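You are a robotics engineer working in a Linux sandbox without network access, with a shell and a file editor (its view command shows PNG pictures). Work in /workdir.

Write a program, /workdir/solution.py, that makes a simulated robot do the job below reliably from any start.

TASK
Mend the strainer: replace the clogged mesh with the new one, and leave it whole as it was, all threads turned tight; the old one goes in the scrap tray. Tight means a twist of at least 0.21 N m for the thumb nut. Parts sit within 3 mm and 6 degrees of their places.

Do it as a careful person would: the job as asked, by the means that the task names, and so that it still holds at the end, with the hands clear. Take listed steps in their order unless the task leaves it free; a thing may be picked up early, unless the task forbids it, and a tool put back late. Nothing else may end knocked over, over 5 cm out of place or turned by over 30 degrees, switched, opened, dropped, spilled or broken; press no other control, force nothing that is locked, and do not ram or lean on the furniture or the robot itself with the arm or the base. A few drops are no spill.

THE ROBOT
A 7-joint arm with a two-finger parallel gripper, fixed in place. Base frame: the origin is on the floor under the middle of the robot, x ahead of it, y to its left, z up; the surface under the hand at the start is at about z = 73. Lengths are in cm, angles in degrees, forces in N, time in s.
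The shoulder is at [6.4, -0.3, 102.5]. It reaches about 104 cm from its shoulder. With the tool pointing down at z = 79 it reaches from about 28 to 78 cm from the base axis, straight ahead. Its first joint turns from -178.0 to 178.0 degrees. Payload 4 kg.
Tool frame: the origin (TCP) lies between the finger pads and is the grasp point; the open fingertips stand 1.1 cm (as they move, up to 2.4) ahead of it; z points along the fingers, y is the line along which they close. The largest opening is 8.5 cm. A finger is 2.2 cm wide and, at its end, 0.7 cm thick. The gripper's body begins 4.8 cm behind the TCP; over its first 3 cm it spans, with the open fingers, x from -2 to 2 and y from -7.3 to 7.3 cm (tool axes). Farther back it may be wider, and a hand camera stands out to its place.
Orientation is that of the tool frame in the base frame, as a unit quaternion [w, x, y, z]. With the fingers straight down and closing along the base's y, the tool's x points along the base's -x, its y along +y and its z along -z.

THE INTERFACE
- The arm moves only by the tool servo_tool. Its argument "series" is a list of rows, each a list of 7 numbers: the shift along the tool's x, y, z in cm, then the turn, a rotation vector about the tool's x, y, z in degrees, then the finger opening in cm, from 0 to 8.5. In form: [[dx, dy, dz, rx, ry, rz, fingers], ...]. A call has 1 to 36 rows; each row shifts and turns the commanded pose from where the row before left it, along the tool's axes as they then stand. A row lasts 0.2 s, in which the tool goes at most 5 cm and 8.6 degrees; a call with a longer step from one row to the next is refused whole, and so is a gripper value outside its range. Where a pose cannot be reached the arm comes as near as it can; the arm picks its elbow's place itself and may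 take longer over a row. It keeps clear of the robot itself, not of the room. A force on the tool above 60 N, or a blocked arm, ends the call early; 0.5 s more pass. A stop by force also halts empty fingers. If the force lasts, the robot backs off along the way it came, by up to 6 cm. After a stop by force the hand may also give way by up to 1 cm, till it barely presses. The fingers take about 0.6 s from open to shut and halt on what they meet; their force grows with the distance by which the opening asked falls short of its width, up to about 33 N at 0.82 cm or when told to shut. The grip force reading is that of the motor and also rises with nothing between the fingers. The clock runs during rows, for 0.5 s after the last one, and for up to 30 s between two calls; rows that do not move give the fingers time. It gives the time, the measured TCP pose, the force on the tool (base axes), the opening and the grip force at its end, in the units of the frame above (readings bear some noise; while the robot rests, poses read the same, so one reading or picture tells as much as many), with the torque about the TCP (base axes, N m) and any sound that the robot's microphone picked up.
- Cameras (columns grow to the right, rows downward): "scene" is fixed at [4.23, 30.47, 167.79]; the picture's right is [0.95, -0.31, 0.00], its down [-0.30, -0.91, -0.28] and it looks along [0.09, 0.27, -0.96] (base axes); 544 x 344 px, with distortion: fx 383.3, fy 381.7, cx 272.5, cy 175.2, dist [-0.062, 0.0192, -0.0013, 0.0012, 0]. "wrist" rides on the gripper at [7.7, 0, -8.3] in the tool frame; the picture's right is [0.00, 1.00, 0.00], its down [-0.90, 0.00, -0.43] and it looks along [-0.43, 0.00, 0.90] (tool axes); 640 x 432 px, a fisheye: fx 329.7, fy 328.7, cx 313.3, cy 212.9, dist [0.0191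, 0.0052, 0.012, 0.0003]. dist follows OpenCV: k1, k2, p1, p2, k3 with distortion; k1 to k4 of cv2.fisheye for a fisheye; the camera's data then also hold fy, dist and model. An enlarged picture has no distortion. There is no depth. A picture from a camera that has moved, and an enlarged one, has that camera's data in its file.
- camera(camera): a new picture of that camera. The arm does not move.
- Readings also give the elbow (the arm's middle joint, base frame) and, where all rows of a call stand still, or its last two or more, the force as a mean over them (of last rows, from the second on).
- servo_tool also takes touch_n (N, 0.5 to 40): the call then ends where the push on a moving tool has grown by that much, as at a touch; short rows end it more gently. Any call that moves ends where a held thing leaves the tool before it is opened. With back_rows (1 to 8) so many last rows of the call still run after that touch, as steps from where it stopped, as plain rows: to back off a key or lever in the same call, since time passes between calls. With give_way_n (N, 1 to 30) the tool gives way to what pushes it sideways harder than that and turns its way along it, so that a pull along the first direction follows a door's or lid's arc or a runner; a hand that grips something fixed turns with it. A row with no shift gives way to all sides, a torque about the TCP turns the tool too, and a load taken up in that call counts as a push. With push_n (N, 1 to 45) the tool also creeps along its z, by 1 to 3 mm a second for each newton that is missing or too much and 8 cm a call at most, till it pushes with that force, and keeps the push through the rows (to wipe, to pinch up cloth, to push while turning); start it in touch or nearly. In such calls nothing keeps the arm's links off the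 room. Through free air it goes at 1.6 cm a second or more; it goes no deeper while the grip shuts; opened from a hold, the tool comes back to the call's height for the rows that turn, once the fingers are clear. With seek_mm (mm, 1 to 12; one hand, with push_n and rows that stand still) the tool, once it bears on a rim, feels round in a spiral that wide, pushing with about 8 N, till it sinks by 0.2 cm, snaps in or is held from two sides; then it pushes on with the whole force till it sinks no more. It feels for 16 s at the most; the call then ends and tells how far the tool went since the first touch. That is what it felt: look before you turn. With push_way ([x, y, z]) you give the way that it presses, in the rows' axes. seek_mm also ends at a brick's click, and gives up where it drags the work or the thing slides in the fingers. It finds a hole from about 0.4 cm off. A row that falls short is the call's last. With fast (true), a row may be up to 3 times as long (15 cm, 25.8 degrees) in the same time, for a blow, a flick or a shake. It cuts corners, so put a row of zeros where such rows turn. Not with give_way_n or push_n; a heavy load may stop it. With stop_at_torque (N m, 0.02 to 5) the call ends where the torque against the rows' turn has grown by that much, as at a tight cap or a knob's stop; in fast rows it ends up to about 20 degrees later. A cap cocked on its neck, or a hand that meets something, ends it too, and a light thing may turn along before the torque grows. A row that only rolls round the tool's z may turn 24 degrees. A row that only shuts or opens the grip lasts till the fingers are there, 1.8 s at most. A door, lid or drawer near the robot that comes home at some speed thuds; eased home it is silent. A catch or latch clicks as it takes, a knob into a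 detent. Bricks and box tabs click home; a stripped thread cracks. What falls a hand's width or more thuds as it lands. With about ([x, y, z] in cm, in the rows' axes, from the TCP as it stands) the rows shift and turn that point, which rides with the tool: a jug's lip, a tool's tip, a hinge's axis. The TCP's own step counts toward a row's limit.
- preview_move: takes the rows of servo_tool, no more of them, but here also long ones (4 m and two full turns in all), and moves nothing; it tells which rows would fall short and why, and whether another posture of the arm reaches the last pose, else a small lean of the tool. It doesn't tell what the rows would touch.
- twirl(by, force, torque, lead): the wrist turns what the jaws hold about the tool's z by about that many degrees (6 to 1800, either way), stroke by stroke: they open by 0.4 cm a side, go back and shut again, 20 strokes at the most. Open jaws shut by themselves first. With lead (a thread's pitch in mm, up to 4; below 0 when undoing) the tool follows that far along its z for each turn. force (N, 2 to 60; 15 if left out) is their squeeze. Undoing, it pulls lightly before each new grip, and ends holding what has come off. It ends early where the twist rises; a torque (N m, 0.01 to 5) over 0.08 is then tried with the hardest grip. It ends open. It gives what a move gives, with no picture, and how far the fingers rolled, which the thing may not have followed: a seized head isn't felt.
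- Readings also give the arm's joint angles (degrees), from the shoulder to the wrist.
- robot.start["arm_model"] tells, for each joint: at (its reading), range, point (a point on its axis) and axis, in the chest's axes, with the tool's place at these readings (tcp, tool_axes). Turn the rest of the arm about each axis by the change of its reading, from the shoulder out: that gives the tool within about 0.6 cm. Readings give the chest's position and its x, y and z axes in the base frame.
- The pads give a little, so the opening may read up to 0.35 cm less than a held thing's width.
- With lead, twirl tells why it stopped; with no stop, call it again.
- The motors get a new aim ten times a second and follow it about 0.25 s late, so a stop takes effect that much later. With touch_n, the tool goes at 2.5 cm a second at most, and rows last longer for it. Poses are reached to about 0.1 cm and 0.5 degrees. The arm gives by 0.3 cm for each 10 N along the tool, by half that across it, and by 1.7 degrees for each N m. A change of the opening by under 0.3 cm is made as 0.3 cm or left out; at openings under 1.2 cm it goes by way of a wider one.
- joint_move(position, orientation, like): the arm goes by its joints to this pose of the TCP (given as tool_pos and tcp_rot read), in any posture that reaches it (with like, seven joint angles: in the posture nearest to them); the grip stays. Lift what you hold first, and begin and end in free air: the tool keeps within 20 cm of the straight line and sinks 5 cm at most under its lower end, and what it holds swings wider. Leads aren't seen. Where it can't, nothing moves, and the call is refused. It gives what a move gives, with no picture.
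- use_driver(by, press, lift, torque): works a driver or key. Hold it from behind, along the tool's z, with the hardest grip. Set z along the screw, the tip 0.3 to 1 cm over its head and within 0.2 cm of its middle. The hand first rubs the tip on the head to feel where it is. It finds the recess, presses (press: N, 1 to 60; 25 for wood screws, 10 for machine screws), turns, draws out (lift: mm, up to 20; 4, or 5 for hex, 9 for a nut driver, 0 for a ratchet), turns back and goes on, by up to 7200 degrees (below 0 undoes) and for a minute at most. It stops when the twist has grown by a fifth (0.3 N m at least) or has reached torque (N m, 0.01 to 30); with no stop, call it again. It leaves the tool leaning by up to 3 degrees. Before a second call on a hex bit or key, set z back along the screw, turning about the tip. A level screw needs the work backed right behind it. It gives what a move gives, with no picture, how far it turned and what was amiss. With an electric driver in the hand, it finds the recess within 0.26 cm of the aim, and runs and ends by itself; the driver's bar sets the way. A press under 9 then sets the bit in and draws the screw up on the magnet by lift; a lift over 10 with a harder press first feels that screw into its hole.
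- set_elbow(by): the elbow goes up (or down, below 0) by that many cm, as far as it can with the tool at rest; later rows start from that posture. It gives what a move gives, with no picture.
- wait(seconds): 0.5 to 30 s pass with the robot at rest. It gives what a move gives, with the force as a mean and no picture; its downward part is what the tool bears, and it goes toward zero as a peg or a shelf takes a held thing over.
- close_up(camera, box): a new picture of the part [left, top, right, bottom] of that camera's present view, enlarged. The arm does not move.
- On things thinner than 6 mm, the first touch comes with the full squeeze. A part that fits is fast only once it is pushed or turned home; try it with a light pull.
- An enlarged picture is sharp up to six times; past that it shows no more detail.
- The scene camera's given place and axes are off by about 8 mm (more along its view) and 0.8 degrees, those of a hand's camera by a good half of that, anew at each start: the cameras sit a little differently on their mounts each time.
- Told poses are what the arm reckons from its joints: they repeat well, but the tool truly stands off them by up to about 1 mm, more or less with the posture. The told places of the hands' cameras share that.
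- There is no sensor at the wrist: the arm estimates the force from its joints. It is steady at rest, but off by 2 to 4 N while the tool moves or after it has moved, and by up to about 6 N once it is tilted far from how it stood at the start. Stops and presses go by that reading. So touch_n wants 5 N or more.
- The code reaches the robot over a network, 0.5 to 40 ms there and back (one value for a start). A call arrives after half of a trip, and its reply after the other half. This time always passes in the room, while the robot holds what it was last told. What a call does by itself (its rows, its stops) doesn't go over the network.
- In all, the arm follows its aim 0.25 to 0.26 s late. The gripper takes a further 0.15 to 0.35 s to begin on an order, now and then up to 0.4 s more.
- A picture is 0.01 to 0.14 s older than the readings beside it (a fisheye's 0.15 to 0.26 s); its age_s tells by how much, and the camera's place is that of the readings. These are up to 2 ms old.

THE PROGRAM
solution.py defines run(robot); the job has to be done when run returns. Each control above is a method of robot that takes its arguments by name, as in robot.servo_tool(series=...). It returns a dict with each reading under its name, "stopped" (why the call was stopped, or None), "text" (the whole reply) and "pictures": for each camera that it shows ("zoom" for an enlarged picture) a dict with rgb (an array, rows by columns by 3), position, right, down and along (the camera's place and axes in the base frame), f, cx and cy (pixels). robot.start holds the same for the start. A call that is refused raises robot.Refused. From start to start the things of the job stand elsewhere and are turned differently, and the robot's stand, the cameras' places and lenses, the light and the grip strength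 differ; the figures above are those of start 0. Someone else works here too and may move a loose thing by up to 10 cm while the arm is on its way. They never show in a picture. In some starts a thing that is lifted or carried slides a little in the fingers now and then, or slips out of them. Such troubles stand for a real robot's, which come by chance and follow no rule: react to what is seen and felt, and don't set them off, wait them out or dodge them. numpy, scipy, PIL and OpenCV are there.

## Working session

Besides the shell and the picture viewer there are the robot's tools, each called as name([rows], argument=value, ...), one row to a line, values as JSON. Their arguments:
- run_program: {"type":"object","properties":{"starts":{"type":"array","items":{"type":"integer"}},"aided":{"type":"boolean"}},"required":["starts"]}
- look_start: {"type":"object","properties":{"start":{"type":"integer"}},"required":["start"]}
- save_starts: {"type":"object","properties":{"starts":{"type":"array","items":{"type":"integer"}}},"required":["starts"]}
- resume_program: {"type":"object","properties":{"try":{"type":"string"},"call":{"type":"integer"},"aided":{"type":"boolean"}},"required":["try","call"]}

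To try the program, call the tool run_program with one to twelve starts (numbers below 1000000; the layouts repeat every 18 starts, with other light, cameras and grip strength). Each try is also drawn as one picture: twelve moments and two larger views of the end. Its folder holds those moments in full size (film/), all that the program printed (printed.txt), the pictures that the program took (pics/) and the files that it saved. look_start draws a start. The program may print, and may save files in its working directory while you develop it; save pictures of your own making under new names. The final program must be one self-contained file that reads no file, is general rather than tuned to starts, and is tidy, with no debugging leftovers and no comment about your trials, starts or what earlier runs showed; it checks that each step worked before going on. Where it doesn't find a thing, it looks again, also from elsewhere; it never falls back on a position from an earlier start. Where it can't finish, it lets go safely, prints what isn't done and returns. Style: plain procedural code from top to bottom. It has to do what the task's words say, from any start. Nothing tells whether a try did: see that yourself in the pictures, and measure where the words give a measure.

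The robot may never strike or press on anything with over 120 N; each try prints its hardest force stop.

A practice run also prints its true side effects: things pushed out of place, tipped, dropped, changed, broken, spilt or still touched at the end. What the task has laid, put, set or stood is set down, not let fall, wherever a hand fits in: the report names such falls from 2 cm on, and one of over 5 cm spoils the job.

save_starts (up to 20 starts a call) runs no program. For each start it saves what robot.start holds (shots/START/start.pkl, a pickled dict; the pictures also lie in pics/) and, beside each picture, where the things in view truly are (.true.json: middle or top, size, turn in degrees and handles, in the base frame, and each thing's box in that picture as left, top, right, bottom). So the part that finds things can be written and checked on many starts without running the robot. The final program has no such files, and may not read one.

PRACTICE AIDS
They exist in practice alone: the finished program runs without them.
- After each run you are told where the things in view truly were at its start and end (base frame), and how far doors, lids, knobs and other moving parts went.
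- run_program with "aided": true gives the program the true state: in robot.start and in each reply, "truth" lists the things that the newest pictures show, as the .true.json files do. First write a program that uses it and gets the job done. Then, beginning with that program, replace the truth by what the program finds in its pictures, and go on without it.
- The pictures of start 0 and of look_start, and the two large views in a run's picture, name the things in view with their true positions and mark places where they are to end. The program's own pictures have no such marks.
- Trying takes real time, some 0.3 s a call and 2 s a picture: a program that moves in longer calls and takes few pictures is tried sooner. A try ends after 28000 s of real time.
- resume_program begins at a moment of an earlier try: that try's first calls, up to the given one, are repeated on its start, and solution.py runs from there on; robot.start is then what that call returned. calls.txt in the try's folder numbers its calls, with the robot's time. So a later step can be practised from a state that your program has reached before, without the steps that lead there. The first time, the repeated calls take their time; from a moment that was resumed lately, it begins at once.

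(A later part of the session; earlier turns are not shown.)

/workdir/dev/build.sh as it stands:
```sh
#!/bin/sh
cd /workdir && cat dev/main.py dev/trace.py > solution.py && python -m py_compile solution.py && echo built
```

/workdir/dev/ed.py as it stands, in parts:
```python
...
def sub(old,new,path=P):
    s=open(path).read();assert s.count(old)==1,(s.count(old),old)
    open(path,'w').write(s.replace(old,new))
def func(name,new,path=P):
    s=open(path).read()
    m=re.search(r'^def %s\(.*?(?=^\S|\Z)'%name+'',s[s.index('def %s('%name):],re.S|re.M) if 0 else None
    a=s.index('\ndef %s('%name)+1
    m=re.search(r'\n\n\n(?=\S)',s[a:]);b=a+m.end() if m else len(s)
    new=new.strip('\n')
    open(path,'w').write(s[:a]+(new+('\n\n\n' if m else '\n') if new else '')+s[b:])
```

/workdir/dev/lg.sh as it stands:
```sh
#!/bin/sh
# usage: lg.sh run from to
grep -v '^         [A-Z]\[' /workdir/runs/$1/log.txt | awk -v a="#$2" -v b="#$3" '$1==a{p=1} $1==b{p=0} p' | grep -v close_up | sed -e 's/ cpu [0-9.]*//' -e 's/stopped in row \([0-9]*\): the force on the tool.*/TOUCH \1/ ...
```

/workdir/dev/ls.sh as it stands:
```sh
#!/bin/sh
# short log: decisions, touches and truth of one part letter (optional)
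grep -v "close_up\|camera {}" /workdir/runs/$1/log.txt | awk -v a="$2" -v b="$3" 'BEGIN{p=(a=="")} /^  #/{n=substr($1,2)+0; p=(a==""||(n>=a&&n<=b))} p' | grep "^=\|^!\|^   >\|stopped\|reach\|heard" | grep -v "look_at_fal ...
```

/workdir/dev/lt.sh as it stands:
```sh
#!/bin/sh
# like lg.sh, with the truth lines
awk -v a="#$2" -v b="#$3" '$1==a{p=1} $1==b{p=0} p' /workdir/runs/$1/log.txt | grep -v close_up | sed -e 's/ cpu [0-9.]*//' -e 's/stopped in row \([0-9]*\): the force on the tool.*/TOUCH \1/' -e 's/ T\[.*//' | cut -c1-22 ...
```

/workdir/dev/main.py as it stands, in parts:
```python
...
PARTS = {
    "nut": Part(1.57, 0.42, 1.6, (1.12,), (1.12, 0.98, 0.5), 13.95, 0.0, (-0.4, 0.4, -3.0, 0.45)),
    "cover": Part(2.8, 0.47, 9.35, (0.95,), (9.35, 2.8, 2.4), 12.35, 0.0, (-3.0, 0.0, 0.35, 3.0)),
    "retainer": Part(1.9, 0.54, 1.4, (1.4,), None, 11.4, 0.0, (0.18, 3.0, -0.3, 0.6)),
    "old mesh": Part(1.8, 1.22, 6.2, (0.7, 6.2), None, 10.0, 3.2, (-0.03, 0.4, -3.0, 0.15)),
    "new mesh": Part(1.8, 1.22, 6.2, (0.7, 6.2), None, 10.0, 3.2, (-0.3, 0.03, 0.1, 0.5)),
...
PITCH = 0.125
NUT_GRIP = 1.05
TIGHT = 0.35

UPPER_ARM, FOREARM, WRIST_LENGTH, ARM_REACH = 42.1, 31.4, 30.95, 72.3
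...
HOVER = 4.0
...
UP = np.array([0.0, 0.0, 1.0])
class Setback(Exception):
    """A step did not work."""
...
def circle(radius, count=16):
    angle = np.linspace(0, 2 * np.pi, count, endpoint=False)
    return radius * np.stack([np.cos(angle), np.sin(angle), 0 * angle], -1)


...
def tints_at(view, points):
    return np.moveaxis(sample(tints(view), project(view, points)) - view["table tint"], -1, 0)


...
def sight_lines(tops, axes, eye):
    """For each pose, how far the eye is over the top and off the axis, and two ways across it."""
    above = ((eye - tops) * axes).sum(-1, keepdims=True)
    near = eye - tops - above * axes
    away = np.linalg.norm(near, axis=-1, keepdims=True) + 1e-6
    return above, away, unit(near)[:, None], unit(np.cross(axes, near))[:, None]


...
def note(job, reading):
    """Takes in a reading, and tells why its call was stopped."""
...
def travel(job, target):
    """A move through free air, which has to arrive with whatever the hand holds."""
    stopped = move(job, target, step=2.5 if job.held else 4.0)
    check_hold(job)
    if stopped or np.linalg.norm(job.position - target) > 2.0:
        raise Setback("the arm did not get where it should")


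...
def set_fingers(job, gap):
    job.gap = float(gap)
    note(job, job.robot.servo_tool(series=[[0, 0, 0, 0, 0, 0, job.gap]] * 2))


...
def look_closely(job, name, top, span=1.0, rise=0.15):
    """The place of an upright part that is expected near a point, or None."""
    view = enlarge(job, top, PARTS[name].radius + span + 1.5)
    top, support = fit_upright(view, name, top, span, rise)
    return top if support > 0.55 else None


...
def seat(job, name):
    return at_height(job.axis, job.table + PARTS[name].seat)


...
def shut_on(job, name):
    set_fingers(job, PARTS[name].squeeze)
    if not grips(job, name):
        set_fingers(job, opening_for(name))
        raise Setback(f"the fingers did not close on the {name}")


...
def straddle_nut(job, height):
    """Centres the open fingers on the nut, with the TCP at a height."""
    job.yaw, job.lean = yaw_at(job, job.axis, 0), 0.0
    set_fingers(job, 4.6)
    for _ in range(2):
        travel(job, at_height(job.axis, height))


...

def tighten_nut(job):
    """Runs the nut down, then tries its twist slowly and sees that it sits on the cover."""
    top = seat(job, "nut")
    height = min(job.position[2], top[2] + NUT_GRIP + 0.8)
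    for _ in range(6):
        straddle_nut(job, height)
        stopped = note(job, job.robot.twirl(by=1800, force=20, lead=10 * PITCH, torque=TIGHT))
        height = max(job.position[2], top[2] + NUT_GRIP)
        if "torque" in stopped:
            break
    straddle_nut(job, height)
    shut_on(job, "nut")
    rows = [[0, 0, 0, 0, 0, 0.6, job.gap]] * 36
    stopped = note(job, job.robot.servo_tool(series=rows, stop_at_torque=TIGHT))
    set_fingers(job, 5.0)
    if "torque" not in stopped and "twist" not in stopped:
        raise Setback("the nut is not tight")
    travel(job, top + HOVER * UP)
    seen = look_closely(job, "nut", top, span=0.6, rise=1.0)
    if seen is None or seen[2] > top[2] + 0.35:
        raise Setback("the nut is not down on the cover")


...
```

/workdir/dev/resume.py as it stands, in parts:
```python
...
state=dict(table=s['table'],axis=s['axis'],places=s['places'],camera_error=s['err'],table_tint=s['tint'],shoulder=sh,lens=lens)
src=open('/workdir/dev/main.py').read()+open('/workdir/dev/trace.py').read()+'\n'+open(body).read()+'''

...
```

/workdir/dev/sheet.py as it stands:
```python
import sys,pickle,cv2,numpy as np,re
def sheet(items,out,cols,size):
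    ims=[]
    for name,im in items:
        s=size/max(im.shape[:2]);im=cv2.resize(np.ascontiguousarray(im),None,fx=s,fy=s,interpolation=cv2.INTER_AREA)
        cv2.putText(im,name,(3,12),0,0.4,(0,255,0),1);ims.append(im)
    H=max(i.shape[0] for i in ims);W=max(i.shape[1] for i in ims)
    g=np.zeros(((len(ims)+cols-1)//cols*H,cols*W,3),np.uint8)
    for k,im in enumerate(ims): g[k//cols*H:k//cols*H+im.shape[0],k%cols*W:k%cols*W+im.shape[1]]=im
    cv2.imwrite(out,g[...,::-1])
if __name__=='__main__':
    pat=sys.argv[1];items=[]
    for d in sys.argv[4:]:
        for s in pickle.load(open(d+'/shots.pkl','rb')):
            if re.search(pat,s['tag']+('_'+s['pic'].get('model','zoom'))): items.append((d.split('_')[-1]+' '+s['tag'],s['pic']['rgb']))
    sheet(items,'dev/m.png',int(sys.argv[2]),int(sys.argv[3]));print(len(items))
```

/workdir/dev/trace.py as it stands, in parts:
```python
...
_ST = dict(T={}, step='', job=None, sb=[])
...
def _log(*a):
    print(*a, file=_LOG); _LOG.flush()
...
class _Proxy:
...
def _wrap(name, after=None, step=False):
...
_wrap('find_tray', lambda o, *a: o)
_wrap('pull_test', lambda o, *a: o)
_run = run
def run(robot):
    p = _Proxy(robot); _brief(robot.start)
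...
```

```bash
cd /workdir/dev; cat ed.py; python - <<'EOF'
from ed import *
func('tighten_nut', '''def twist_nut(job):
    """Grips the nut and turns it on in small steps. Returns the greatest twist it bore at rest."""
    idle, twist = job.reading["torque"][2], 0.0
    shut_on(job, "nut")
    for _ in range(24):
        note(job, job.robot.servo_tool(series=[[0, 0, 0, 0, 0, 2.0, job.gap]]))
        twist = max(twist, job.reading["torque"][2] - idle)
        if twist > TIGHT + 2 * TORQUE_ERROR:
            break
    set_fingers(job, 5.0)
    return twist


def tighten_nut(job):
    """Runs the nut down, then measures its twist and sees that it sits on the cover."""
    top = seat(job, "nut")
    height = min(job.position[2], top[2] + NUT_GRIP + 0.8)
    for _ in range(6):
        straddle_nut(job, height)
        stopped = note(job, job.robot.twirl(by=1800, force=20, lead=10 * PITCH,
                                            torque=TIGHT + TORQUE_ERROR))
        height = max(job.position[2], top[2] + NUT_GRIP)
        if "torque" in stopped:
            break
    straddle_nut(job, height)
    if twist_nut(job) < TIGHT + TORQUE_ERROR:
        raise Setback("the nut is not tight")
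    travel(job, top + HOVER * UP)
    seen = look_closely(job, "nut", top, span=0.6, rise=1.0)
    if seen is None or seen[2] > top[2] + 0.35:
        raise Setback("the nut is not down on the cover")
''')
sub("TIGHT = 0.35\n", "TIGHT, TORQUE_ERROR = 0.21, 0.1\n")
sub("_wrap('pull_test', lambda o, *a: o)\n", "_wrap('pull_test', lambda o, *a: o)\n_wrap('twist_nut', lambda o, *a: _ST['sb'].append('twist %.2f' % o) or o)\n", '/workdir/dev/trace.py')
EOF
grep -n "def twist_nut\|def tighten_nut" main.py; ./build.sh
```

```text
import re
P='/workdir/dev/main.py'
def sub(old,new,path=P):
    s=open(path).read();assert s.count(old)==1,(s.count(old),old)
    open(path,'w').write(s.replace(old,new))
def func(name,new,path=P):
    s=open(path).read()
    m=re.search(r'^def %s\(.*?(?=^\S|\Z)'%name+'',s[s.index('def %s('%name):],re.S|re.M) if 0 else None
    a=s.index('\ndef %s('%name)+1
    m=re.search(r'\n\n\n(?=\S)',s[a:]);b=a+m.end() if m else len(s)
    new=new.strip('\n')
    open(path,'w').write(s[:a]+(new+('\n\n\n' if m else '\n') if new else '')+s[b:])
1110:def twist_nut(job):
1123:def tighten_nut(job):
built
```

run_program(starts=[12,15,18,19,20,21,22,23,24,25,26,27], aided=true)

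```text
start 12: the program ran to its end; ended at 799 s after 252 calls; force stops 0; side effects: none; picture: runs/019_start12/film.png
truly, at the start (base frame, cm): new mesh middle [64.2, 11.4, 76.1], turned -15.0 degrees; strainer cover middle [67.1, -7.0, 80.7], turned -90.0 degrees; thumb nut middle [67.1, -7.0, 86.1], turned -90.0 degrees; clogged mesh middle [67.1, -7.0, 79.9], turned -90.0 degrees; scrap top [69.6, -20.1, 73.4], turned -95.0 degrees
truly, at the end (base frame, cm): new mesh middle [67.2, -7.0, 79.9], turned -78.0 degrees; strainer cover middle [67.2, -7.0, 80.7], turned -89.0 degrees; thumb nut middle [67.1, -7.0, 86.1], turned 46.0 degrees; clogged mesh middle [69.9, -20.2, 76.5], turned -100.0 degrees; scrap top [69.7, -20.1, 73.4], turned -95.0 degrees; scrap tray middle [69.7, -20.1, 74.1], turned -95.0 degrees; leaflet middle [91.9, -17.4, 86.3], turned -88.0 degrees; neck seal middle [62.6, 29.5, 73.6], turned -90.0 degrees
The strainer is mended.
calls 252 twist 0.46

start 15: the program ran to its end; ended at 834 s after 250 calls; force stops 0; side effects: none; picture: runs/019_start15/film.png
truly, at the start (base frame, cm): new mesh middle [46.7, 7.2, 76.1], turned -46.0 degrees; strainer cover middle [62.1, -7.0, 80.7], turned -90.0 degrees; thumb nut middle [62.1, -7.0, 86.1], turned -90.0 degrees; clogged mesh middle [62.1, -7.0, 79.9], turned -90.0 degrees; scrap top [56.8, -24.0, 73.4], turned -60.0 degrees
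truly, at the end (base frame, cm): new mesh middle [62.1, -6.9, 79.9], turned -19.0 degrees; strainer cover middle [62.1, -6.9, 80.7], turned -90.0 degrees; thumb nut middle [62.1, -7.0, 86.1], turned 76.0 degrees; clogged mesh middle [56.7, -24.3, 76.5], turned -93.0 degrees; scrap top [56.8, -24.0, 73.4], turned -60.0 degrees; leaflet middle [87.4, -9.5, 86.3], turned -103.0 degrees; scrap tray middle [56.8, -24.0, 74.1], turned -60.0 degrees; neck seal middle [57.6, 29.5, 73.6], turned -90.0 degrees
The strainer is mended.
calls 250 twist 0.44

start 18: the program ran to its end; ended at 838 s after 252 calls; force stops 0; side effects: none; picture: runs/019_start18/film.png
truly, at the start (base frame, cm): new mesh middle [0.7, 54.4, 76.1], turned -81.0 degrees; mesh retainer middle [7.0, 62.1, 83.7], turned 0.0 degrees; strainer cover middle [7.0, 62.1, 80.7], turned 0.0 degrees; thumb nut middle [7.0, 62.1, 86.1], turned 0.0 degrees; clogged mesh middle [7.0, 62.1, 79.9], turned 0.0 degrees; scrap top [25.0, 58.4, 73.4], turned 28.0 degrees
truly, at the end (base frame, cm): new mesh middle [7.0, 62.1, 79.9], turned 137.0 degrees; strainer cover middle [7.1, 62.1, 80.7], turned 0.0 degrees; thumb nut middle [7.0, 62.1, 86.1], turned -73.0 degrees; clogged mesh middle [25.4, 58.3, 76.5], turned -33.0 degrees; scrap top [25.1, 58.5, 73.4], turned 28.0 degrees; scrap tray middle [25.1, 58.5, 74.1], turned 28.0 degrees; leaflet middle [17.7, 87.7, 86.3], turned -9.0 degrees; neck seal middle [-29.5, 57.6, 73.6], turned 0.0 degrees
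The strainer is mended.
calls 252 twist 0.54

start 19: the program ran to its end; ended at 839 s after 263 calls; force stops 0; side effects: none; picture: runs/019_start19/film.png
truly, at the start (base frame, cm): new mesh middle [52.6, 59.8, 76.1], turned 152.0 degrees; mesh retainer middle [52.4, 42.5, 83.7], turned -45.0 degrees; strainer cover middle [52.4, 42.5, 80.7], turned -45.0 degrees; thumb nut middle [52.4, 42.5, 86.1], turned -45.0 degrees; clogged mesh middle [52.4, 42.5, 79.9], turned -45.0 degrees; scrap top [54.8, 26.2, 73.4], turned -58.0 degrees; neck seal middle [23.4, 65.1, 73.6], turned -45.0 degrees; valve ball middle [16.0, 68.3, 74.3], turned -45.0 degrees; ball rest middle [16.0, 68.3, 73.4], turned 135.0 degrees; screw collar middle [23.8, 74.0, 74.8], turned 135.0 degrees
truly, at the end (base frame, cm): new mesh middle [52.3, 42.5, 79.9], turned -125.0 degrees; strainer cover middle [52.5, 42.6, 80.7], turned -45.0 degrees; thumb nut middle [52.4, 42.5, 86.1], turned 160.0 degrees; clogged mesh middle [55.2, 26.0, 76.5], turned -59.0 degrees; scrap top [54.8, 26.2, 73.4], turned -58.0 degrees; scrap tray middle [54.8, 26.2, 74.1], turned -58.0 degrees; leaflet middle [67.1, 67.4, 86.3], turned -43.0 degrees; neck seal middle [23.4, 65.1, 73.6], turned -45.0 degrees
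The strainer is mended.
calls 263 twist 0.50

start 20: the program ran to its end; ended at 1224 s after 469 calls; force stops 0; side effects: none; picture: runs/019_start20/film.png
truly, at the start (base frame, cm): new mesh middle [45.3, -3.4, 76.1], turned -23.0 degrees; strainer cover middle [57.1, -12.0, 80.7], turned -90.0 degrees; thumb nut middle [57.1, -12.0, 86.1], turned -90.0 degrees; clogged mesh middle [57.1, -12.0, 79.9], turned -90.0 degrees; scrap top [53.2, -26.4, 73.4], turned -70.0 degrees; scrap tray middle [53.2, -26.4, 74.1], turned -70.0 degrees
truly, at the end (base frame, cm): new mesh middle [57.2, -12.0, 79.9], turned -31.0 degrees; strainer cover middle [57.2, -12.0, 80.7], turned 177.0 degrees; thumb nut middle [57.1, -12.0, 86.1], turned 106.0 degrees; clogged mesh middle [53.4, -26.8, 76.5], turned -106.0 degrees; scrap top [53.2, -26.4, 73.4], turned -70.0 degrees; scrap tray middle [53.2, -26.4, 74.1], turned -70.0 degrees; leaflet middle [85.5, -16.4, 86.3], turned -94.0 degrees
The strainer is mended.
calls 469 heard thud #83; the cover slipped out of the fingers #84; heard thud #121; the cover slipped out of the fingers #122; the cover is no longer where it was seen #139; the cover is no longer where it was seen #157; the cover is no longer where it was seen #175; the cover is no longer where it was seen #193; the cover slipped out of the fingers #269; twist 0.49

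start 21: the program ran to its end; ended at 809 s after 251 calls; force stops 0; side effects: none; picture: runs/019_start21/film.png
truly, at the start (base frame, cm): new mesh middle [44.2, -2.0, 76.1], turned -126.0 degrees; strainer cover middle [62.1, -12.0, 80.7], turned -90.0 degrees; thumb nut middle [62.1, -12.0, 86.1], turned -90.0 degrees; clogged mesh middle [62.1, -12.0, 79.9], turned -90.0 degrees; scrap top [56.4, -32.0, 73.4], turned -119.0 degrees
truly, at the end (base frame, cm): new mesh middle [62.2, -12.0, 79.9], turned -134.0 degrees; strainer cover middle [62.1, -11.9, 80.7], turned -90.0 degrees; thumb nut middle [62.1, -12.0, 86.1], turned -64.0 degrees; clogged mesh middle [56.5, -32.3, 76.5], turned -110.0 degrees; scrap top [56.4, -32.0, 73.4], turned -119.0 degrees; leaflet middle [85.8, -11.2, 86.3], turned -79.0 degrees; scrap tray middle [56.4, -32.0, 74.1], turned -119.0 degrees; neck seal middle [57.6, 24.5, 73.6], turned -90.0 degrees
The strainer is mended.
calls 251 twist 0.50

start 22: the program ran to its end; ended at 867 s after 291 calls; force stops 0; side effects: none; picture: runs/019_start22/film.png
truly, at the start (base frame, cm): new mesh middle [38.8, 48.7, 76.1], turned 16.0 degrees; strainer cover middle [52.4, 42.5, 80.7], turned -45.0 degrees; thumb nut middle [52.4, 42.5, 86.1], turned -45.0 degrees; clogged mesh middle [52.4, 42.5, 79.9], turned -45.0 degrees; scrap top [62.3, 24.4, 73.4], turned -78.0 degrees; scrap tray middle [62.3, 24.4, 74.1], turned -78.0 degrees
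truly, at the end (base frame, cm): new mesh middle [52.4, 42.5, 79.9], turned -42.0 degrees; strainer cover middle [52.4, 42.6, 80.7], turned -46.0 degrees; thumb nut middle [52.4, 42.5, 86.1], turned 68.0 degrees; clogged mesh middle [62.4, 24.3, 76.5], turned -60.0 degrees; scrap top [62.4, 24.4, 73.4], turned -78.0 degrees; leaflet middle [68.5, 57.8, 86.3], turned -40.0 degrees; scrap tray middle [62.4, 24.4, 74.1], turned -78.0 degrees; neck seal middle [23.4, 65.1, 73.6], turned -45.0 degrees
The strainer is mended.
calls 291 heard thud #61; the nut slipped out of the fingers #62; twist 0.47

start 23: the program ran to its end; ended at 808 s after 251 calls; force stops 0; side effects: none; picture: runs/019_start23/film.png
truly, at the start (base frame, cm): new mesh middle [68.3, -15.7, 76.1], turned 34.0 degrees; mesh retainer middle [62.1, -7.0, 83.7], turned -90.0 degrees; strainer cover middle [62.1, -7.0, 80.7], turned -90.0 degrees; thumb nut middle [62.1, -7.0, 86.1], turned -90.0 degrees; clogged mesh middle [62.1, -7.0, 79.9], turned -90.0 degrees; scrap top [63.6, -30.6, 73.4], turned -93.0 degrees
truly, at the end (base frame, cm): new mesh middle [62.2, -6.9, 79.9], turned 70.0 degrees; mesh retainer middle [62.2, -7.0, 83.7], turned -89.0 degrees; strainer cover middle [62.1, -7.0, 80.7], turned -90.0 degrees; thumb nut middle [62.1, -7.0, 86.1], turned 71.0 degrees; clogged mesh middle [63.9, -30.9, 76.5], turned -110.0 degrees; scrap top [63.6, -30.7, 73.4], turned -93.0 degrees; leaflet middle [86.8, -16.3, 86.3], turned -97.0 degrees; scrap tray middle [63.6, -30.7, 74.1], turned -93.0 degrees; neck seal middle [57.6, 29.5, 73.6], turned -90.0 degrees
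The strainer is mended.
calls 251 twist 0.58

start 24: the program ran to its end; ended at 820 s after 264 calls; force stops 0; side effects: none; picture: runs/019_start24/film.png
truly, at the start (base frame, cm): new mesh middle [48.4, 55.6, 76.1], turned 163.0 degrees; strainer cover middle [52.4, 42.5, 80.7], turned -45.0 degrees; thumb nut middle [52.4, 42.5, 86.1], turned -45.0 degrees; clogged mesh middle [52.4, 42.5, 79.9], turned -45.0 degrees; scrap top [64.5, 23.6, 73.4], turned -64.0 degrees
truly, at the end (base frame, cm): new mesh middle [52.4, 42.5, 79.9], turned 138.0 degrees; strainer cover middle [52.3, 42.5, 80.7], turned -50.0 degrees; thumb nut middle [52.4, 42.5, 86.1], turned 90.0 degrees; clogged mesh middle [64.8, 23.3, 76.5], turned -51.0 degrees; scrap top [64.5, 23.6, 73.4], turned -64.0 degrees; leaflet middle [77.0, 54.6, 86.3], turned -53.0 degrees; scrap tray middle [64.5, 23.6, 74.1], turned -64.0 degrees; neck seal middle [23.4, 65.1, 73.6], turned -45.0 degrees
The strainer is mended.
calls 264 the fingers did not close on the cover #193; twist 0.51

start 25: the program ran to its end; ended at 824 s after 250 calls; force stops 0; side effects: none; picture: runs/019_start25/film.png
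truly, at the start (base frame, cm): new mesh middle [50.7, 47.2, 76.1], turned 129.0 degrees; strainer cover middle [59.5, 42.5, 80.7], turned -45.0 degrees; thumb nut middle [59.5, 42.5, 86.1], turned -45.0 degrees; clogged mesh middle [59.5, 42.5, 79.9], turned -45.0 degrees; scrap top [70.6, 30.6, 73.4], turned -7.0 degrees
truly, at the end (base frame, cm): new mesh middle [59.5, 42.6, 79.9], turned 16.0 degrees; strainer cover middle [59.5, 42.5, 80.7], turned -45.0 degrees; thumb nut middle [59.5, 42.5, 86.1], turned 142.0 degrees; clogged mesh middle [71.0, 30.6, 76.5], turned -103.0 degrees; scrap top [70.7, 30.7, 73.4], turned -7.0 degrees; leaflet middle [80.7, 54.0, 86.3], turned -45.0 degrees; scrap tray middle [70.7, 30.7, 74.1], turned -7.0 degrees; neck seal middle [30.5, 65.1, 73.6], turned -45.0 degrees
The strainer is mended.
calls 250 twist 0.60

start 26: the program ran to its end; ended at 813 s after 262 calls; force stops 0; side effects: none; picture: runs/019_start26/film.png
truly, at the start (base frame, cm): new mesh middle [67.4, -25.7, 76.1], turned -158.0 degrees; mesh retainer middle [62.1, -7.0, 83.7], turned -90.0 degrees; strainer cover middle [62.1, -7.0, 80.7], turned -90.0 degrees; thumb nut middle [62.1, -7.0, 86.1], turned -90.0 degrees; clogged mesh middle [62.1, -7.0, 79.9], turned -90.0 degrees; scrap top [62.2, 12.8, 73.4], turned -128.0 degrees; valve ball middle [54.6, 37.0, 74.3], turned -90.0 degrees; neck seal middle [57.6, 29.5, 73.6], turned -90.0 degrees; ball rest middle [54.6, 37.0, 73.4], turned 90.0 degrees; screw collar middle [64.1, 35.5, 74.8], turned 90.0 degrees; dispenser pot middle [62.1, 49.0, 78.4], turned -90.0 degrees; scrap tray middle [62.2, 12.8, 74.1], turned -128.0 degrees; pump head middle [72.1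, 32.7, 74.3], turned -180.0 degrees
truly, at the end (base frame, cm): new mesh middle [62.1, -7.0, 79.9], turned -112.0 degrees; strainer cover middle [62.1, -7.0, 80.7], turned -90.0 degrees; thumb nut middle [62.1, -7.0, 86.1], turned 79.0 degrees; clogged mesh middle [62.8, 13.3, 76.5], turned -69.0 degrees; scrap top [62.2, 12.8, 73.4], turned -128.0 degrees; leaflet middle [85.8, -16.3, 86.3], turned -92.0 degrees; scrap tray middle [62.2, 12.8, 74.1], turned -128.0 degrees; neck seal middle [57.6, 29.5, 73.6], turned -90.0 degrees
The strainer is mended.
calls 262 twist 0.52

start 27: the program ran to its end; ended at 902 s after 267 calls; force stops 0; side effects: none; picture: runs/019_start27/film.png
truly, at the start (base frame, cm): new mesh middle [12.7, -62.7, 76.1], turned -162.0 degrees; strainer cover middle [28.3, -59.5, 80.7], turned -135.0 degrees; thumb nut middle [28.3, -59.5, 86.1], turned -135.0 degrees; clogged mesh middle [28.3, -59.5, 79.9], turned -135.0 degrees; scrap top [16.4, -76.5, 73.4], turned -131.0 degrees; neck seal middle [51.0, -30.5, 73.6], turned -135.0 degrees; ball rest middle [54.2, -23.1, 73.4], turned 45.0 degrees; screw collar middle [59.8, -30.8, 74.8], turned 45.0 degrees
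truly, at the end (base frame, cm): new mesh middle [28.4, -59.5, 79.9], turned -86.0 degrees; strainer cover middle [28.4, -59.5, 80.7], turned -135.0 degrees; thumb nut middle [28.3, -59.5, 86.1], turned 147.0 degrees; clogged mesh middle [16.6, -76.6, 76.5], turned -163.0 degrees; scrap top [16.4, -76.6, 73.4], turned -131.0 degrees; leaflet middle [36.9, -84.7, 86.3], turned -134.0 degrees; scrap tray middle [16.4, -76.6, 74.1], turned -131.0 degrees; neck seal middle [51.0, -30.5, 73.6], turned -135.0 degrees
The strainer is mended.
calls 267 twist 0.52
```

```bash
cd /workdir; dev/ls.sh 019_start20 78 300 | head -150
```

```text
   > note_hold hold [ 0.   0.  -0.3] upright -0
   > free_spot [47.6   8.55 72.94]
   > choose_turn cover roll 0 lean -0
  #83 servo {'n': 12} t 336.9 [47.58, 8.56, 96.67] F [1.5, -1.4, -1.9] tz -0.01 gap 2.41 2.6 q7 -2.4 stopped in row 12: the held thing left the tool; the commanded pose is now  {'heard': 'thud'}
!!!!! setback the cover slipped out of the fingers
===== lay_aside cover
   > likely_feet cover [[46.9, 12.8, 72.9], [46.6, 15.6, 72.9], [79.6, 20.6, 72.9], [82.1, 23.1, 72.9], [84.6, 22.6, 72.9], [85.1, 30.6, 72.9]]
   > look_at_fallen cover foot [46.6  15.77 72.67] axis [ 0.13 -0.99 -0.02] sup 0.58
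   > likely_feet cover [[47.5, 7.2, 72.9], [47.0, 15.7, 72.9]]
   > look_at_fallen cover foot [47.75  7.36 72.47] axis [-0.13  0.99  0.01] sup 0.53
   > look_at_fallen cover foot [46.61 15.73 72.77] axis [-0.13  0.99  0.02] sup 0.66
   > likely_feet cover [[47.8, 7.3, 72.9], [77.3, -32.2, 72.9], [47.3, 15.8, 72.9], [82.3, -28.2, 72.9], [84.3, -31.7, 72.9]]
   > look_at_fallen cover foot [47.85  7.18 73.02] axis [-0.13  0.99 -0.  ] sup 0.62
   > look_at_fallen cover foot [46.75 15.74 72.95] axis [-0.13  0.99 -0.01] sup 0.88
   > look_at_fallen cover foot [46.64 15.68 73.08] axis [-0.12  0.99 -0.01] sup 0.83
   > choose_turn cover roll 70 lean -20
   > look_at_fallen cover foot [46.75 15.78 72.92] axis [-0.13  0.99  0.  ] sup 0.93
   > note_hold hold [ 1.42 -0.    0.86] upright 70
   > free_spot [58.65 14.25 72.94]
   > choose_turn cover roll -45 lean 70
  #121 servo {'n': 22} t 409.1 [51.92, 17.1, 91.75] F [0.3, -1.9, 0.2] tz 0.09 gap 1.4 2.7 q7 11.2 stopped in row 10: the held thing left the tool; the commanded pose is now  {'heard': 'thud'}
!!!!! setback the cover slipped out of the fingers
===== lay_aside cover
   > likely_feet cover [[49.1, 16.6, 72.9], [51.6, 19.6, 72.9], [53.6, 22.6, 72.9], [49.1, 22.1, 72.9], [80.1, 20.6, 72.9]]
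   > look_at_fallen cover foot [51.49 20.12 72.97] axis [ 0.  0. -1.] sup 0.82
   > look_at_fallen cover foot [51.62 19.99 73.03] axis [ 0. -0. -1.] sup 0.71
   > choose_turn cover roll 0 lean -20
!!!!! setback the cover is no longer where it was seen
===== lay_aside cover
   > likely_feet cover [[51.6, 19.6, 72.9], [53.6, 22.6, 72.9], [49.1, 22.1, 72.9], [80.1, 20.6, 72.9], [82.6, 23.1, 72.9]]
   > look_at_fallen cover foot [51.45 20.07 73.02] axis [-0.  0. -1.] sup 0.82
   > look_at_fallen cover foot [51.55 20.17 73.12] axis [-0.  0. -1.] sup 0.78
   > choose_turn cover roll 0 lean -20
!!!!! setback the cover is no longer where it was seen
===== lay_aside cover
   > likely_feet cover [[49.1, 16.6, 72.9], [51.6, 20.1, 72.9], [53.6, 22.6, 72.9], [49.1, 22.1, 72.9], [80.1, 20.6, 72.9]]
   > look_at_fallen cover foot [51.46 20.08 72.99] axis [-0.  0. -1.] sup 0.82
   > look_at_fallen cover foot [51.49 20.39 72.82] axis [-0.   -0.15  0.99] sup 0.53
   > look_at_fallen cover foot [51.61 19.94 73.07] axis [ 0. -0. -1.] sup 0.70
   > choose_turn cover roll 0 lean -20
!!!!! setback the cover is no longer where it was seen
===== lay_aside cover
   > likely_feet cover [[49.1, 16.6, 72.9], [51.6, 19.6, 72.9], [53.6, 22.6, 72.9], [49.1, 22.1, 72.9], [80.1, 20.6, 72.9]]
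   > look_at_fallen cover foot [51.47 20.13 72.99] axis [ 0.  0. -1.] sup 0.82
   > look_at_fallen cover foot [51.57 20.14 72.74] axis [-0.01  0.02 -1.  ] sup 0.76
   > choose_turn cover roll 0 lean -20
!!!!! setback the cover is no longer where it was seen
===== lay_aside cover
   > likely_feet cover [[51.6, 19.6, 72.9], [53.6, 22.6, 72.9], [49.1, 22.1, 72.9], [80.1, 20.6, 72.9], [82.6, 23.1, 72.9]]
   > look_at_fallen cover foot [51.44 20.08 72.98] axis [-0.  0. -1.] sup 0.83
   > look_at_fallen cover foot [51.59 20.19 73.05] axis [-0.  0. -1.] sup 0.77
   > choose_turn cover roll 0 lean -20
   > look_at_fallen cover foot [51.58 20.32 72.92] axis [-0.  0. -1.] sup 0.83
   > note_hold hold [2.65 0.   8.71] upright 160
   > free_spot [62.51 12.86 72.94]
   > choose_turn cover roll 15 lean 70
  #218 servo {'touch_n': 6.5, 'n': 36} t 586.7 [58.61, 10.81, 76.32] F [-0.9, -1.0, 1.2] tz 0.0 gap 5.62 30.6 q7 94.4 TOUCH 36
   > turn_and_lay 
   > likely_feet cover [[55.1, 8.1, 72.9], [62.6, 12.6, 72.9], [79.6, 20.6, 72.9], [84.1, 22.6, 72.9], [85.6, 29.6, 72.9]]
   > look_at_fallen cover foot [54.97  8.65 72.44] axis [0.88 0.47 0.01] sup 0.52
   > look_at_fallen cover foot [62.5  12.46 72.89] axis [0.88 0.47 0.01] sup 0.73
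   > look_at_fallen cover foot [62.61 12.44 72.88] axis [ 0.88  0.47 -0.  ] sup 0.83
   > choose_turn cover roll 15 lean -10
   > look_at_fallen cover foot [62.61 12.53 72.9 ] axis [0.88 0.47 0.  ] sup 0.90
   > note_hold hold [ 1.53 -0.    1.06] upright 80
   > free_spot [ 40.73 -38.69  72.94]
   > choose_turn cover roll 45 lean 70
  #245 servo {'touch_n': 6.5, 'n': 7} t 656.9 [39.97, -38.74, 81.48] F [-1.2, -1.6, 1.2] tz 0.03 gap 5.62 30.7 q7 132.4 TOUCH 5
   > turn_and_lay 
   > likely_feet cover [[40.6, -38.9, 72.9], [41.1, -42.4, 72.9], [37.6, -40.4, 72.9], [39.1, -48.4, 72.9], [36.1, -47.9, 72.9]]
   > look_at_fallen cover foot [ 40.54 -38.76  72.96] axis [0.   0.01 1.  ] sup 0.93
   > look_at_fallen cover foot [ 40.44 -38.76  72.95] axis [0.01 0.01 1.  ] sup 0.94
   > choose_turn cover roll 0 lean 0
   > fit_part cover top [ 40.37 -38.71  82.28] axis [ 0. -0.  1.] sup 1.00 col 1.00 err [-0.03  0.09 -0.09]
   > note_hold hold [-0.05 -0.   -0.27] upright 0
  #268 servo {'n': 17} t 703.4 [40.37, -38.72, 86.17] F [1.5, -1.3, -0.7] tz -0.08 gap 4.21 2.5 q7 0.9 stopped in row 5: the held thing left the tool; the commanded pose is now t 
!!!!! setback the cover slipped out of the fingers
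===== lay_aside cover
   > likely_feet cover [[40.6, -38.4, 72.9], [41.1, -41.9, 72.9], [37.6, -39.9, 72.9], [39.1, -47.9, 72.9], [36.1, -47.4, 72.9]]
   > look_at_fallen cover foot [ 40.48 -38.38  72.95] axis [0.   0.01 1.  ] sup 0.93
   > look_at_fallen cover foot [ 40.42 -38.37  72.97] axis [0.   0.01 1.  ] sup 0.94
   > choose_turn cover roll 0 lean 0
   > fit_part cover top [ 40.35 -38.36  82.27] axis [ 0. -0.  1.] sup 0.99 col 1.00 err [ 0.05  0.04 -0.11]
   > note_hold hold [ 0.02 -0.   -0.33] upright 0
   > free_spot [ 37.14 -28.35  72.94]
   > choose_turn cover roll 0 lean 0
   > fit_part cover top [ 37.08 -28.28  96.93] axis [-0.  0.  1.] sup 0.90 col 1.00 err [-0.02  0.02 -0.14]
   > measure_hold hold [-0.09 -0.01 -0.25] lean 0.0
   > fit_part cover top [ 37.15 -28.36  86.24] axis [ 0. -0.  1.] sup 0.91 col 1.00 err [-0.05  0.04 -0.13]
   > measure_hold hold [-0.08 -0.01 -0.25] lean 0.0
  #297 servo {'touch_n': 6.5, 'n': 6} t 763.0 [37.26, -28.42, 81.96] F [0.3, 0.2, -0.3] tz 0.24 gap 5.54 30.8 q7 -5.0 TOUCH 4
   > fit_part cover top [ 37.2  -28.38  82.3 ] axis [ 0. -0.  1.] sup 1.00 col 1.00 err [ 0.    0.02 -0.07]
===== lay_aside retainer
```

```bash
cd /workdir; dev/lt.sh 019_start24 184 206
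```

```text
  #184 camera {}
   > likely_places cover [[47.0, 28.1]]
   > fit_part cover top [47.06 27.88 82.44] axis [-0.  0.  1.] sup 0.98 col 1.00 err [ 0.16 -0.02  0.06]
   > choose_turn cover roll 0 lean 0
  #186 servo {'n': 7} t 531.1 [47.05, 27.82, 93.08] F [-1.7, -1.1, 3.3] tz 0.03 gap 7.84 0.0 q7 -4.3  
  #187 servo {'touch_n': 12, 'n': 13} t 534.2 [47.06, 27.79, 86.91] F [-2.7, -0.5, 2.2] tz 0.05 gap 7.84 0.1 q7 -4.6  
  #188 servo {'n': 3} t 535.3 [47.04, 27.88, 86.54] F [-4.0, -0.9, 2.9] tz 0.07 gap 7.84 0.0 q7 -4.7  
   > fit_part cover top [47.04 27.98 82.34] axis [0. 0. 1.] sup 0.99 col 1.00 err [ 0.14  0.08 -0.04]
  #190 servo {'n': 3} t 536.5 [47.14, 28.0, 85.16] F [-4.3, -2.2, 0.7] tz -0.01 gap 7.84 0.1 q7 -5.4  
         N[36.9,42.5,73.8]/-32.0/0 C[41.2,25.9,77.7]/-56.0/0 R[52.5,42.5,83.7]/-44.0/0 O[64.8,23.3,76.5]/-51.0/0 M[52.4,42.5,79.9]/138.0/0
  #191 servo {'touch_n': 7, 'n': 25} t 542.0 [47.16, 28.01, 82.21] F [-1.5, 1.0, 3.4] tz 0.04 gap 7.84 0.1 q7 -5.4  
  #192 servo {'n': 2} t 543.7 [47.11, 28.02, 82.1] F [-2.0, 0.1, 2.8] tz -0.01 gap 0.0 29.3 q7 -5.4  
  #193 servo {'n': 2} t 545.4 [47.11, 28.02, 82.11] F [-2.0, 0.1, 2.9] tz -0.02 gap 7.84 0.0 q7 -5.4  
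!!!!! setback the fingers did not close on the cover
===== refit cover
  #194 servo {'n': 5} t 546.9 [47.11, 28.01, 92.15] F [-2.9, -0.7, 1.5] tz 0.05 gap 7.84 0.1 q7 -4.2  
  #195 servo {'n': 5} t 548.4 [47.08, 27.99, 97.03] F [-2.5, -2.5, 2.1] tz 0.03 gap 8.52 0.1 q7 4.6  
  #196 servo {'n': 7} t 550.3 [44.97, 35.8, 111.07] F [-1.2, -1.6, 3.1] tz 0.06 gap 8.52 0.0 q7 -4.2  
  #197 camera {}
   > likely_places cover [[41.3, 26.0]]
   > fit_part cover top [47.82 27.62 82.69] axis [0. 0. 1.] sup 0.13 col 0.00 err [6.62 1.72 0.32]
   > fit_part cover top [41.38 25.9  82.5 ] axis [0. 0. 1.] sup 1.00 col 1.00 err [ 0.18 -0.    0.12]
   > choose_turn cover roll 0 lean 0
  #200 servo {'n': 8} t 553.0 [41.42, 25.87, 93.12] F [-5.0, -2.4, 2.8] tz 0.06 gap 7.84 0.0 q7 -4.4  
  #201 servo {'touch_n': 12, 'n': 13} t 556.1 [41.43, 25.91, 86.86] F [-2.3, -1.5, 2.9] tz -0.03 gap 7.84 0.1 q7 -6.1  
  #202 servo {'n': 3} t 557.3 [41.34, 25.8, 86.47] F [-2.2, -1.7, 2.3] tz -0.02 gap 7.84 0.2 q7 -6.6  
   > fit_part cover top [41.29 25.97 82.35] axis [0. 0. 1.] sup 0.99 col 1.00 err [ 0.09  0.07 -0.03]
  #204 servo {'n': 3} t 558.5 [41.37, 26.04, 85.22] F [-2.2, 1.1, 2.3] tz -0.03 gap 7.84 0.1 q7 -6.2  
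  #205 servo {'touch_n': 7, 'n': 25} t 564.0 [41.38, 26.02, 82.16] F [-1.4, -1.0, 1.9] tz -0.05 gap 7.84 0.2 q7 -7.2  
```

```bash
cd /workdir; dev/lt.sh 019_start20 132 141; dev/lt.sh 019_start20 205 214; cat dev/view.py; python dev/view.py '^(139|157|175|193|211) ' 5 380 runs/019_start20
```

```text
   > look_at_fallen cover foot [80.14 20.73 72.71] axis [-0.01 -0.02  1.  ] sup 0.28
  #133 servo {'n': 6} t 433.3 [47.6, 5.17, 110.84] F [0.9, -1.5, -0.9] tz 0.14 gap 8.53 0.0 q7 0.5  
  #134 camera {}
   > look_at_fallen cover foot [51.62 19.99 73.03] axis [ 0. -0. -1.] sup 0.71
   > choose_turn cover roll 0 lean -20
  #136 servo {'n': 8} t 437.4 [52.02, 20.28, 92.97] F [0.5, -1.8, 0.4] tz 0.08 gap 7.85 0.1 q7 -0.4  
  #137 servo {'touch_n': 12, 'n': 7} t 439.2 [52.09, 20.19, 89.59] F [1.9, -0.3, 0.3] tz 0.29 gap 7.85 0.0 q7 -0.4  
  #138 servo {'n': 3} t 440.4 [52.0, 20.21, 89.06] F [0.7, -0.5, 0.6] tz 0.29 gap 7.85 0.1 q7 -0.8  
   > look_at_fallen cover foot [51.59 20.32 72.94] axis [-0.  0. -1.] sup 0.00
!!!!! setback the cover is no longer where it was seen
===== lay_aside cover
  #140 servo {'n': 3} t 441.6 [51.99, 20.21, 91.95] F [2.1, -0.5, 0.1] tz -0.01 gap 7.85 0.1 q7 -0.5  
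  #205 servo {'n': 6} t 551.5 [47.6, 5.16, 110.86] F [0.6, -1.1, -0.4] tz -0.02 gap 8.53 0.0 q7 4.5  
  #206 camera {}
   > look_at_fallen cover foot [51.59 20.19 73.05] axis [-0.  0. -1.] sup 0.77
   > choose_turn cover roll 0 lean -20
  #208 servo {'n': 8} t 555.6 [51.92, 20.35, 92.91] F [0.9, -0.3, -0.4] tz 0.23 gap 7.85 0.1 q7 12.0  
  #209 servo {'touch_n': 12, 'n': 7} t 557.5 [52.09, 20.43, 89.54] F [0.9, -1.4, 0.6] tz 0.33 gap 7.85 0.2 q7 13.0  
  #210 servo {'n': 3} t 558.6 [51.97, 20.36, 89.08] F [1.0, 0.4, 0.1] tz 0.22 gap 7.85 0.1 q7 12.9  
   > look_at_fallen cover foot [51.58 20.32 72.92] axis [-0.  0. -1.] sup 0.83
  #212 servo {'n': 4} t 560.1 [51.98, 20.49, 84.96] F [0.7, -0.5, 0.1] tz 0.36 gap 7.85 0.1 q7 13.3  
  #213 servo {'touch_n': 7, 'n': 25} t 565.6 [52.02, 20.55, 82.05] F [1.0, -0.7, 0.9] tz 0.34 gap 7.85 0.0 q7 13.5  
import sys,pickle,cv2,numpy as np,re
sys.path.insert(0,'dev')
from sheet import sheet
def load(d):
    S=pickle.load(open(d+'/shots.pkl','rb'))
    for s in S:
        s['pic']['rgb']=cv2.imdecode(s['pic']['rgb'],1);s['pic']['table tint']=s['tint']
    return S
if __name__=='__main__':
    items=[]
    for d in sys.argv[4:]:
        for s in load(d):
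            if re.search(sys.argv[1],s['tag']+'_'+s['pic'].get('model','zoom')): items.append((d.split('start')[-1]+' '+s['tag'],s['pic']['rgb']))
    sheet(items,'dev/m.png',int(sys.argv[2]),int(sys.argv[3]));print(len(items))
5
```

View /workdir/dev/m.png

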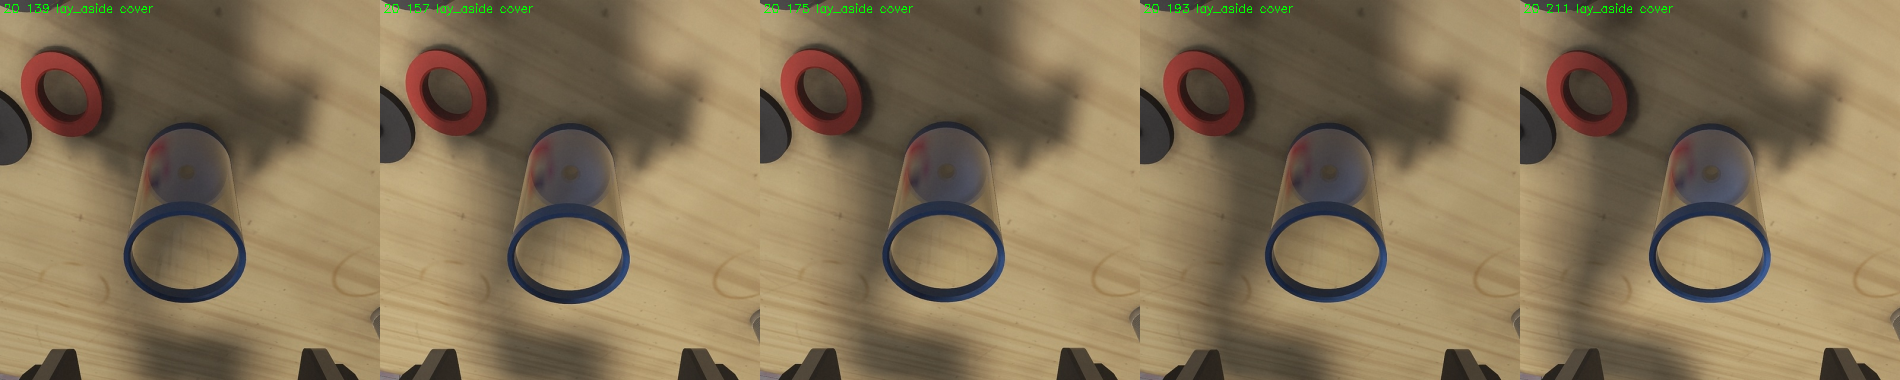

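```bash
cd /workdir/dev; python - <<'EOF'
from ed import *
func('colour_shares', '''def ring_shares(view, name, middles, axes, radius):
    """For each of some rings, the share of it that has a part's colour."""
    ring = circle(radius, 12)
    _, _, near, side = sight_lines(middles, axes, view["eye"])
    red, blue, bright = tints_at(view, middles[:, None] + ring[:, :1] * near + ring[:, 1:2] * side)
    low_red, high_red, low_blue, high_blue = PARTS[name].colour
    fits = (red > low_red) & (red < high_red) & (blue > low_blue) & (blue < high_blue)
    return (fits & (bright > 1)).mean(1)


def colour_shares(view, name, tops, axes):
    """For each pose, the share of the part's top, or of its upturned foot, that has its colour."""
    part, upturned = PARTS[name], axes[:, 2] < -0.7
    shares = ring_shares(view, name, tops - 0.4 * (1 - axes[:, 2:]) * axes, axes,
                         (part.radius + max(part.bore, 0.6 * part.radius)) / 2)
    if part.underside and upturned.any():
        feet = ring_shares(view, name, (tops - part.height * axes)[upturned], axes[upturned],
                           np.mean(part.underside[1:]))
        shares[upturned] = np.maximum(shares[upturned], feet)
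    return shares
''')
EOF
cat > chaos.py <<'EOF'


# ---- practice only: lets go of the carried part now and then, to exercise the recovery
_plain_getattr = _Proxy.__getattr__
_CH = dict(rng=None, drops=0)
def _chaos_getattr(s, k):
    g = _plain_getattr(s, k)
    if k != 'servo_tool': return g
    if _CH['rng'] is None:
        _CH['rng'] = np.random.default_rng(int(s.start['pictures']['scene']['rgb'].sum()) + SEED)
    def h(**kw):
        job, rng, rows = _ST['job'], _CH['rng'], kw['series']
        way = sum(np.linalg.norm(r[:3]) for r in rows)
        if (job and job.held and way > 3 and 'touch_n' not in kw and _CH['drops'] < MAXDROPS
                and rng.random() < CHANCE[job.held]):
            _CH['drops'] += 1
            moving = [r for r in rows if any(r[:6])]
            n = int(rng.integers(0, len(moving)))
            wide = 2 * PARTS[job.held].radius + 0.4
            _log('@@@@@ drop', job.held); _ST['sb'].append('DROP')
            g(series=(moving[:n] + [r[:6] + [wide] for r in moving[n:n + 4]] + [[0] * 6 + [wide]] * 2)[-36:])
            return dict(g(series=[[0] * 6 + [job.gap]] * 2), stopped='the held thing left the tool')
        return g(**kw)
    return h
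_Proxy.__getattr__ = _chaos_getattr
EOF
cat > chaos.sh <<'EOF'
#!/bin/sh
# usage: chaos.sh SEED MAXDROPS nut cover retainer old new
cd /workdir && cat dev/main.py dev/trace.py dev/chaos.py > solution.py && echo "SEED, MAXDROPS, CHANCE = $1, $2, dict(zip(PARTS, ($3, $4, $5, $6, $7)))" >> solution.py && python -m py_compile solution.py && echo built
EOF
chmod +x chaos.sh; ./chaos.sh 1 3 0.04 0.04 0.18 0.25 0.25
```

```text
built
```

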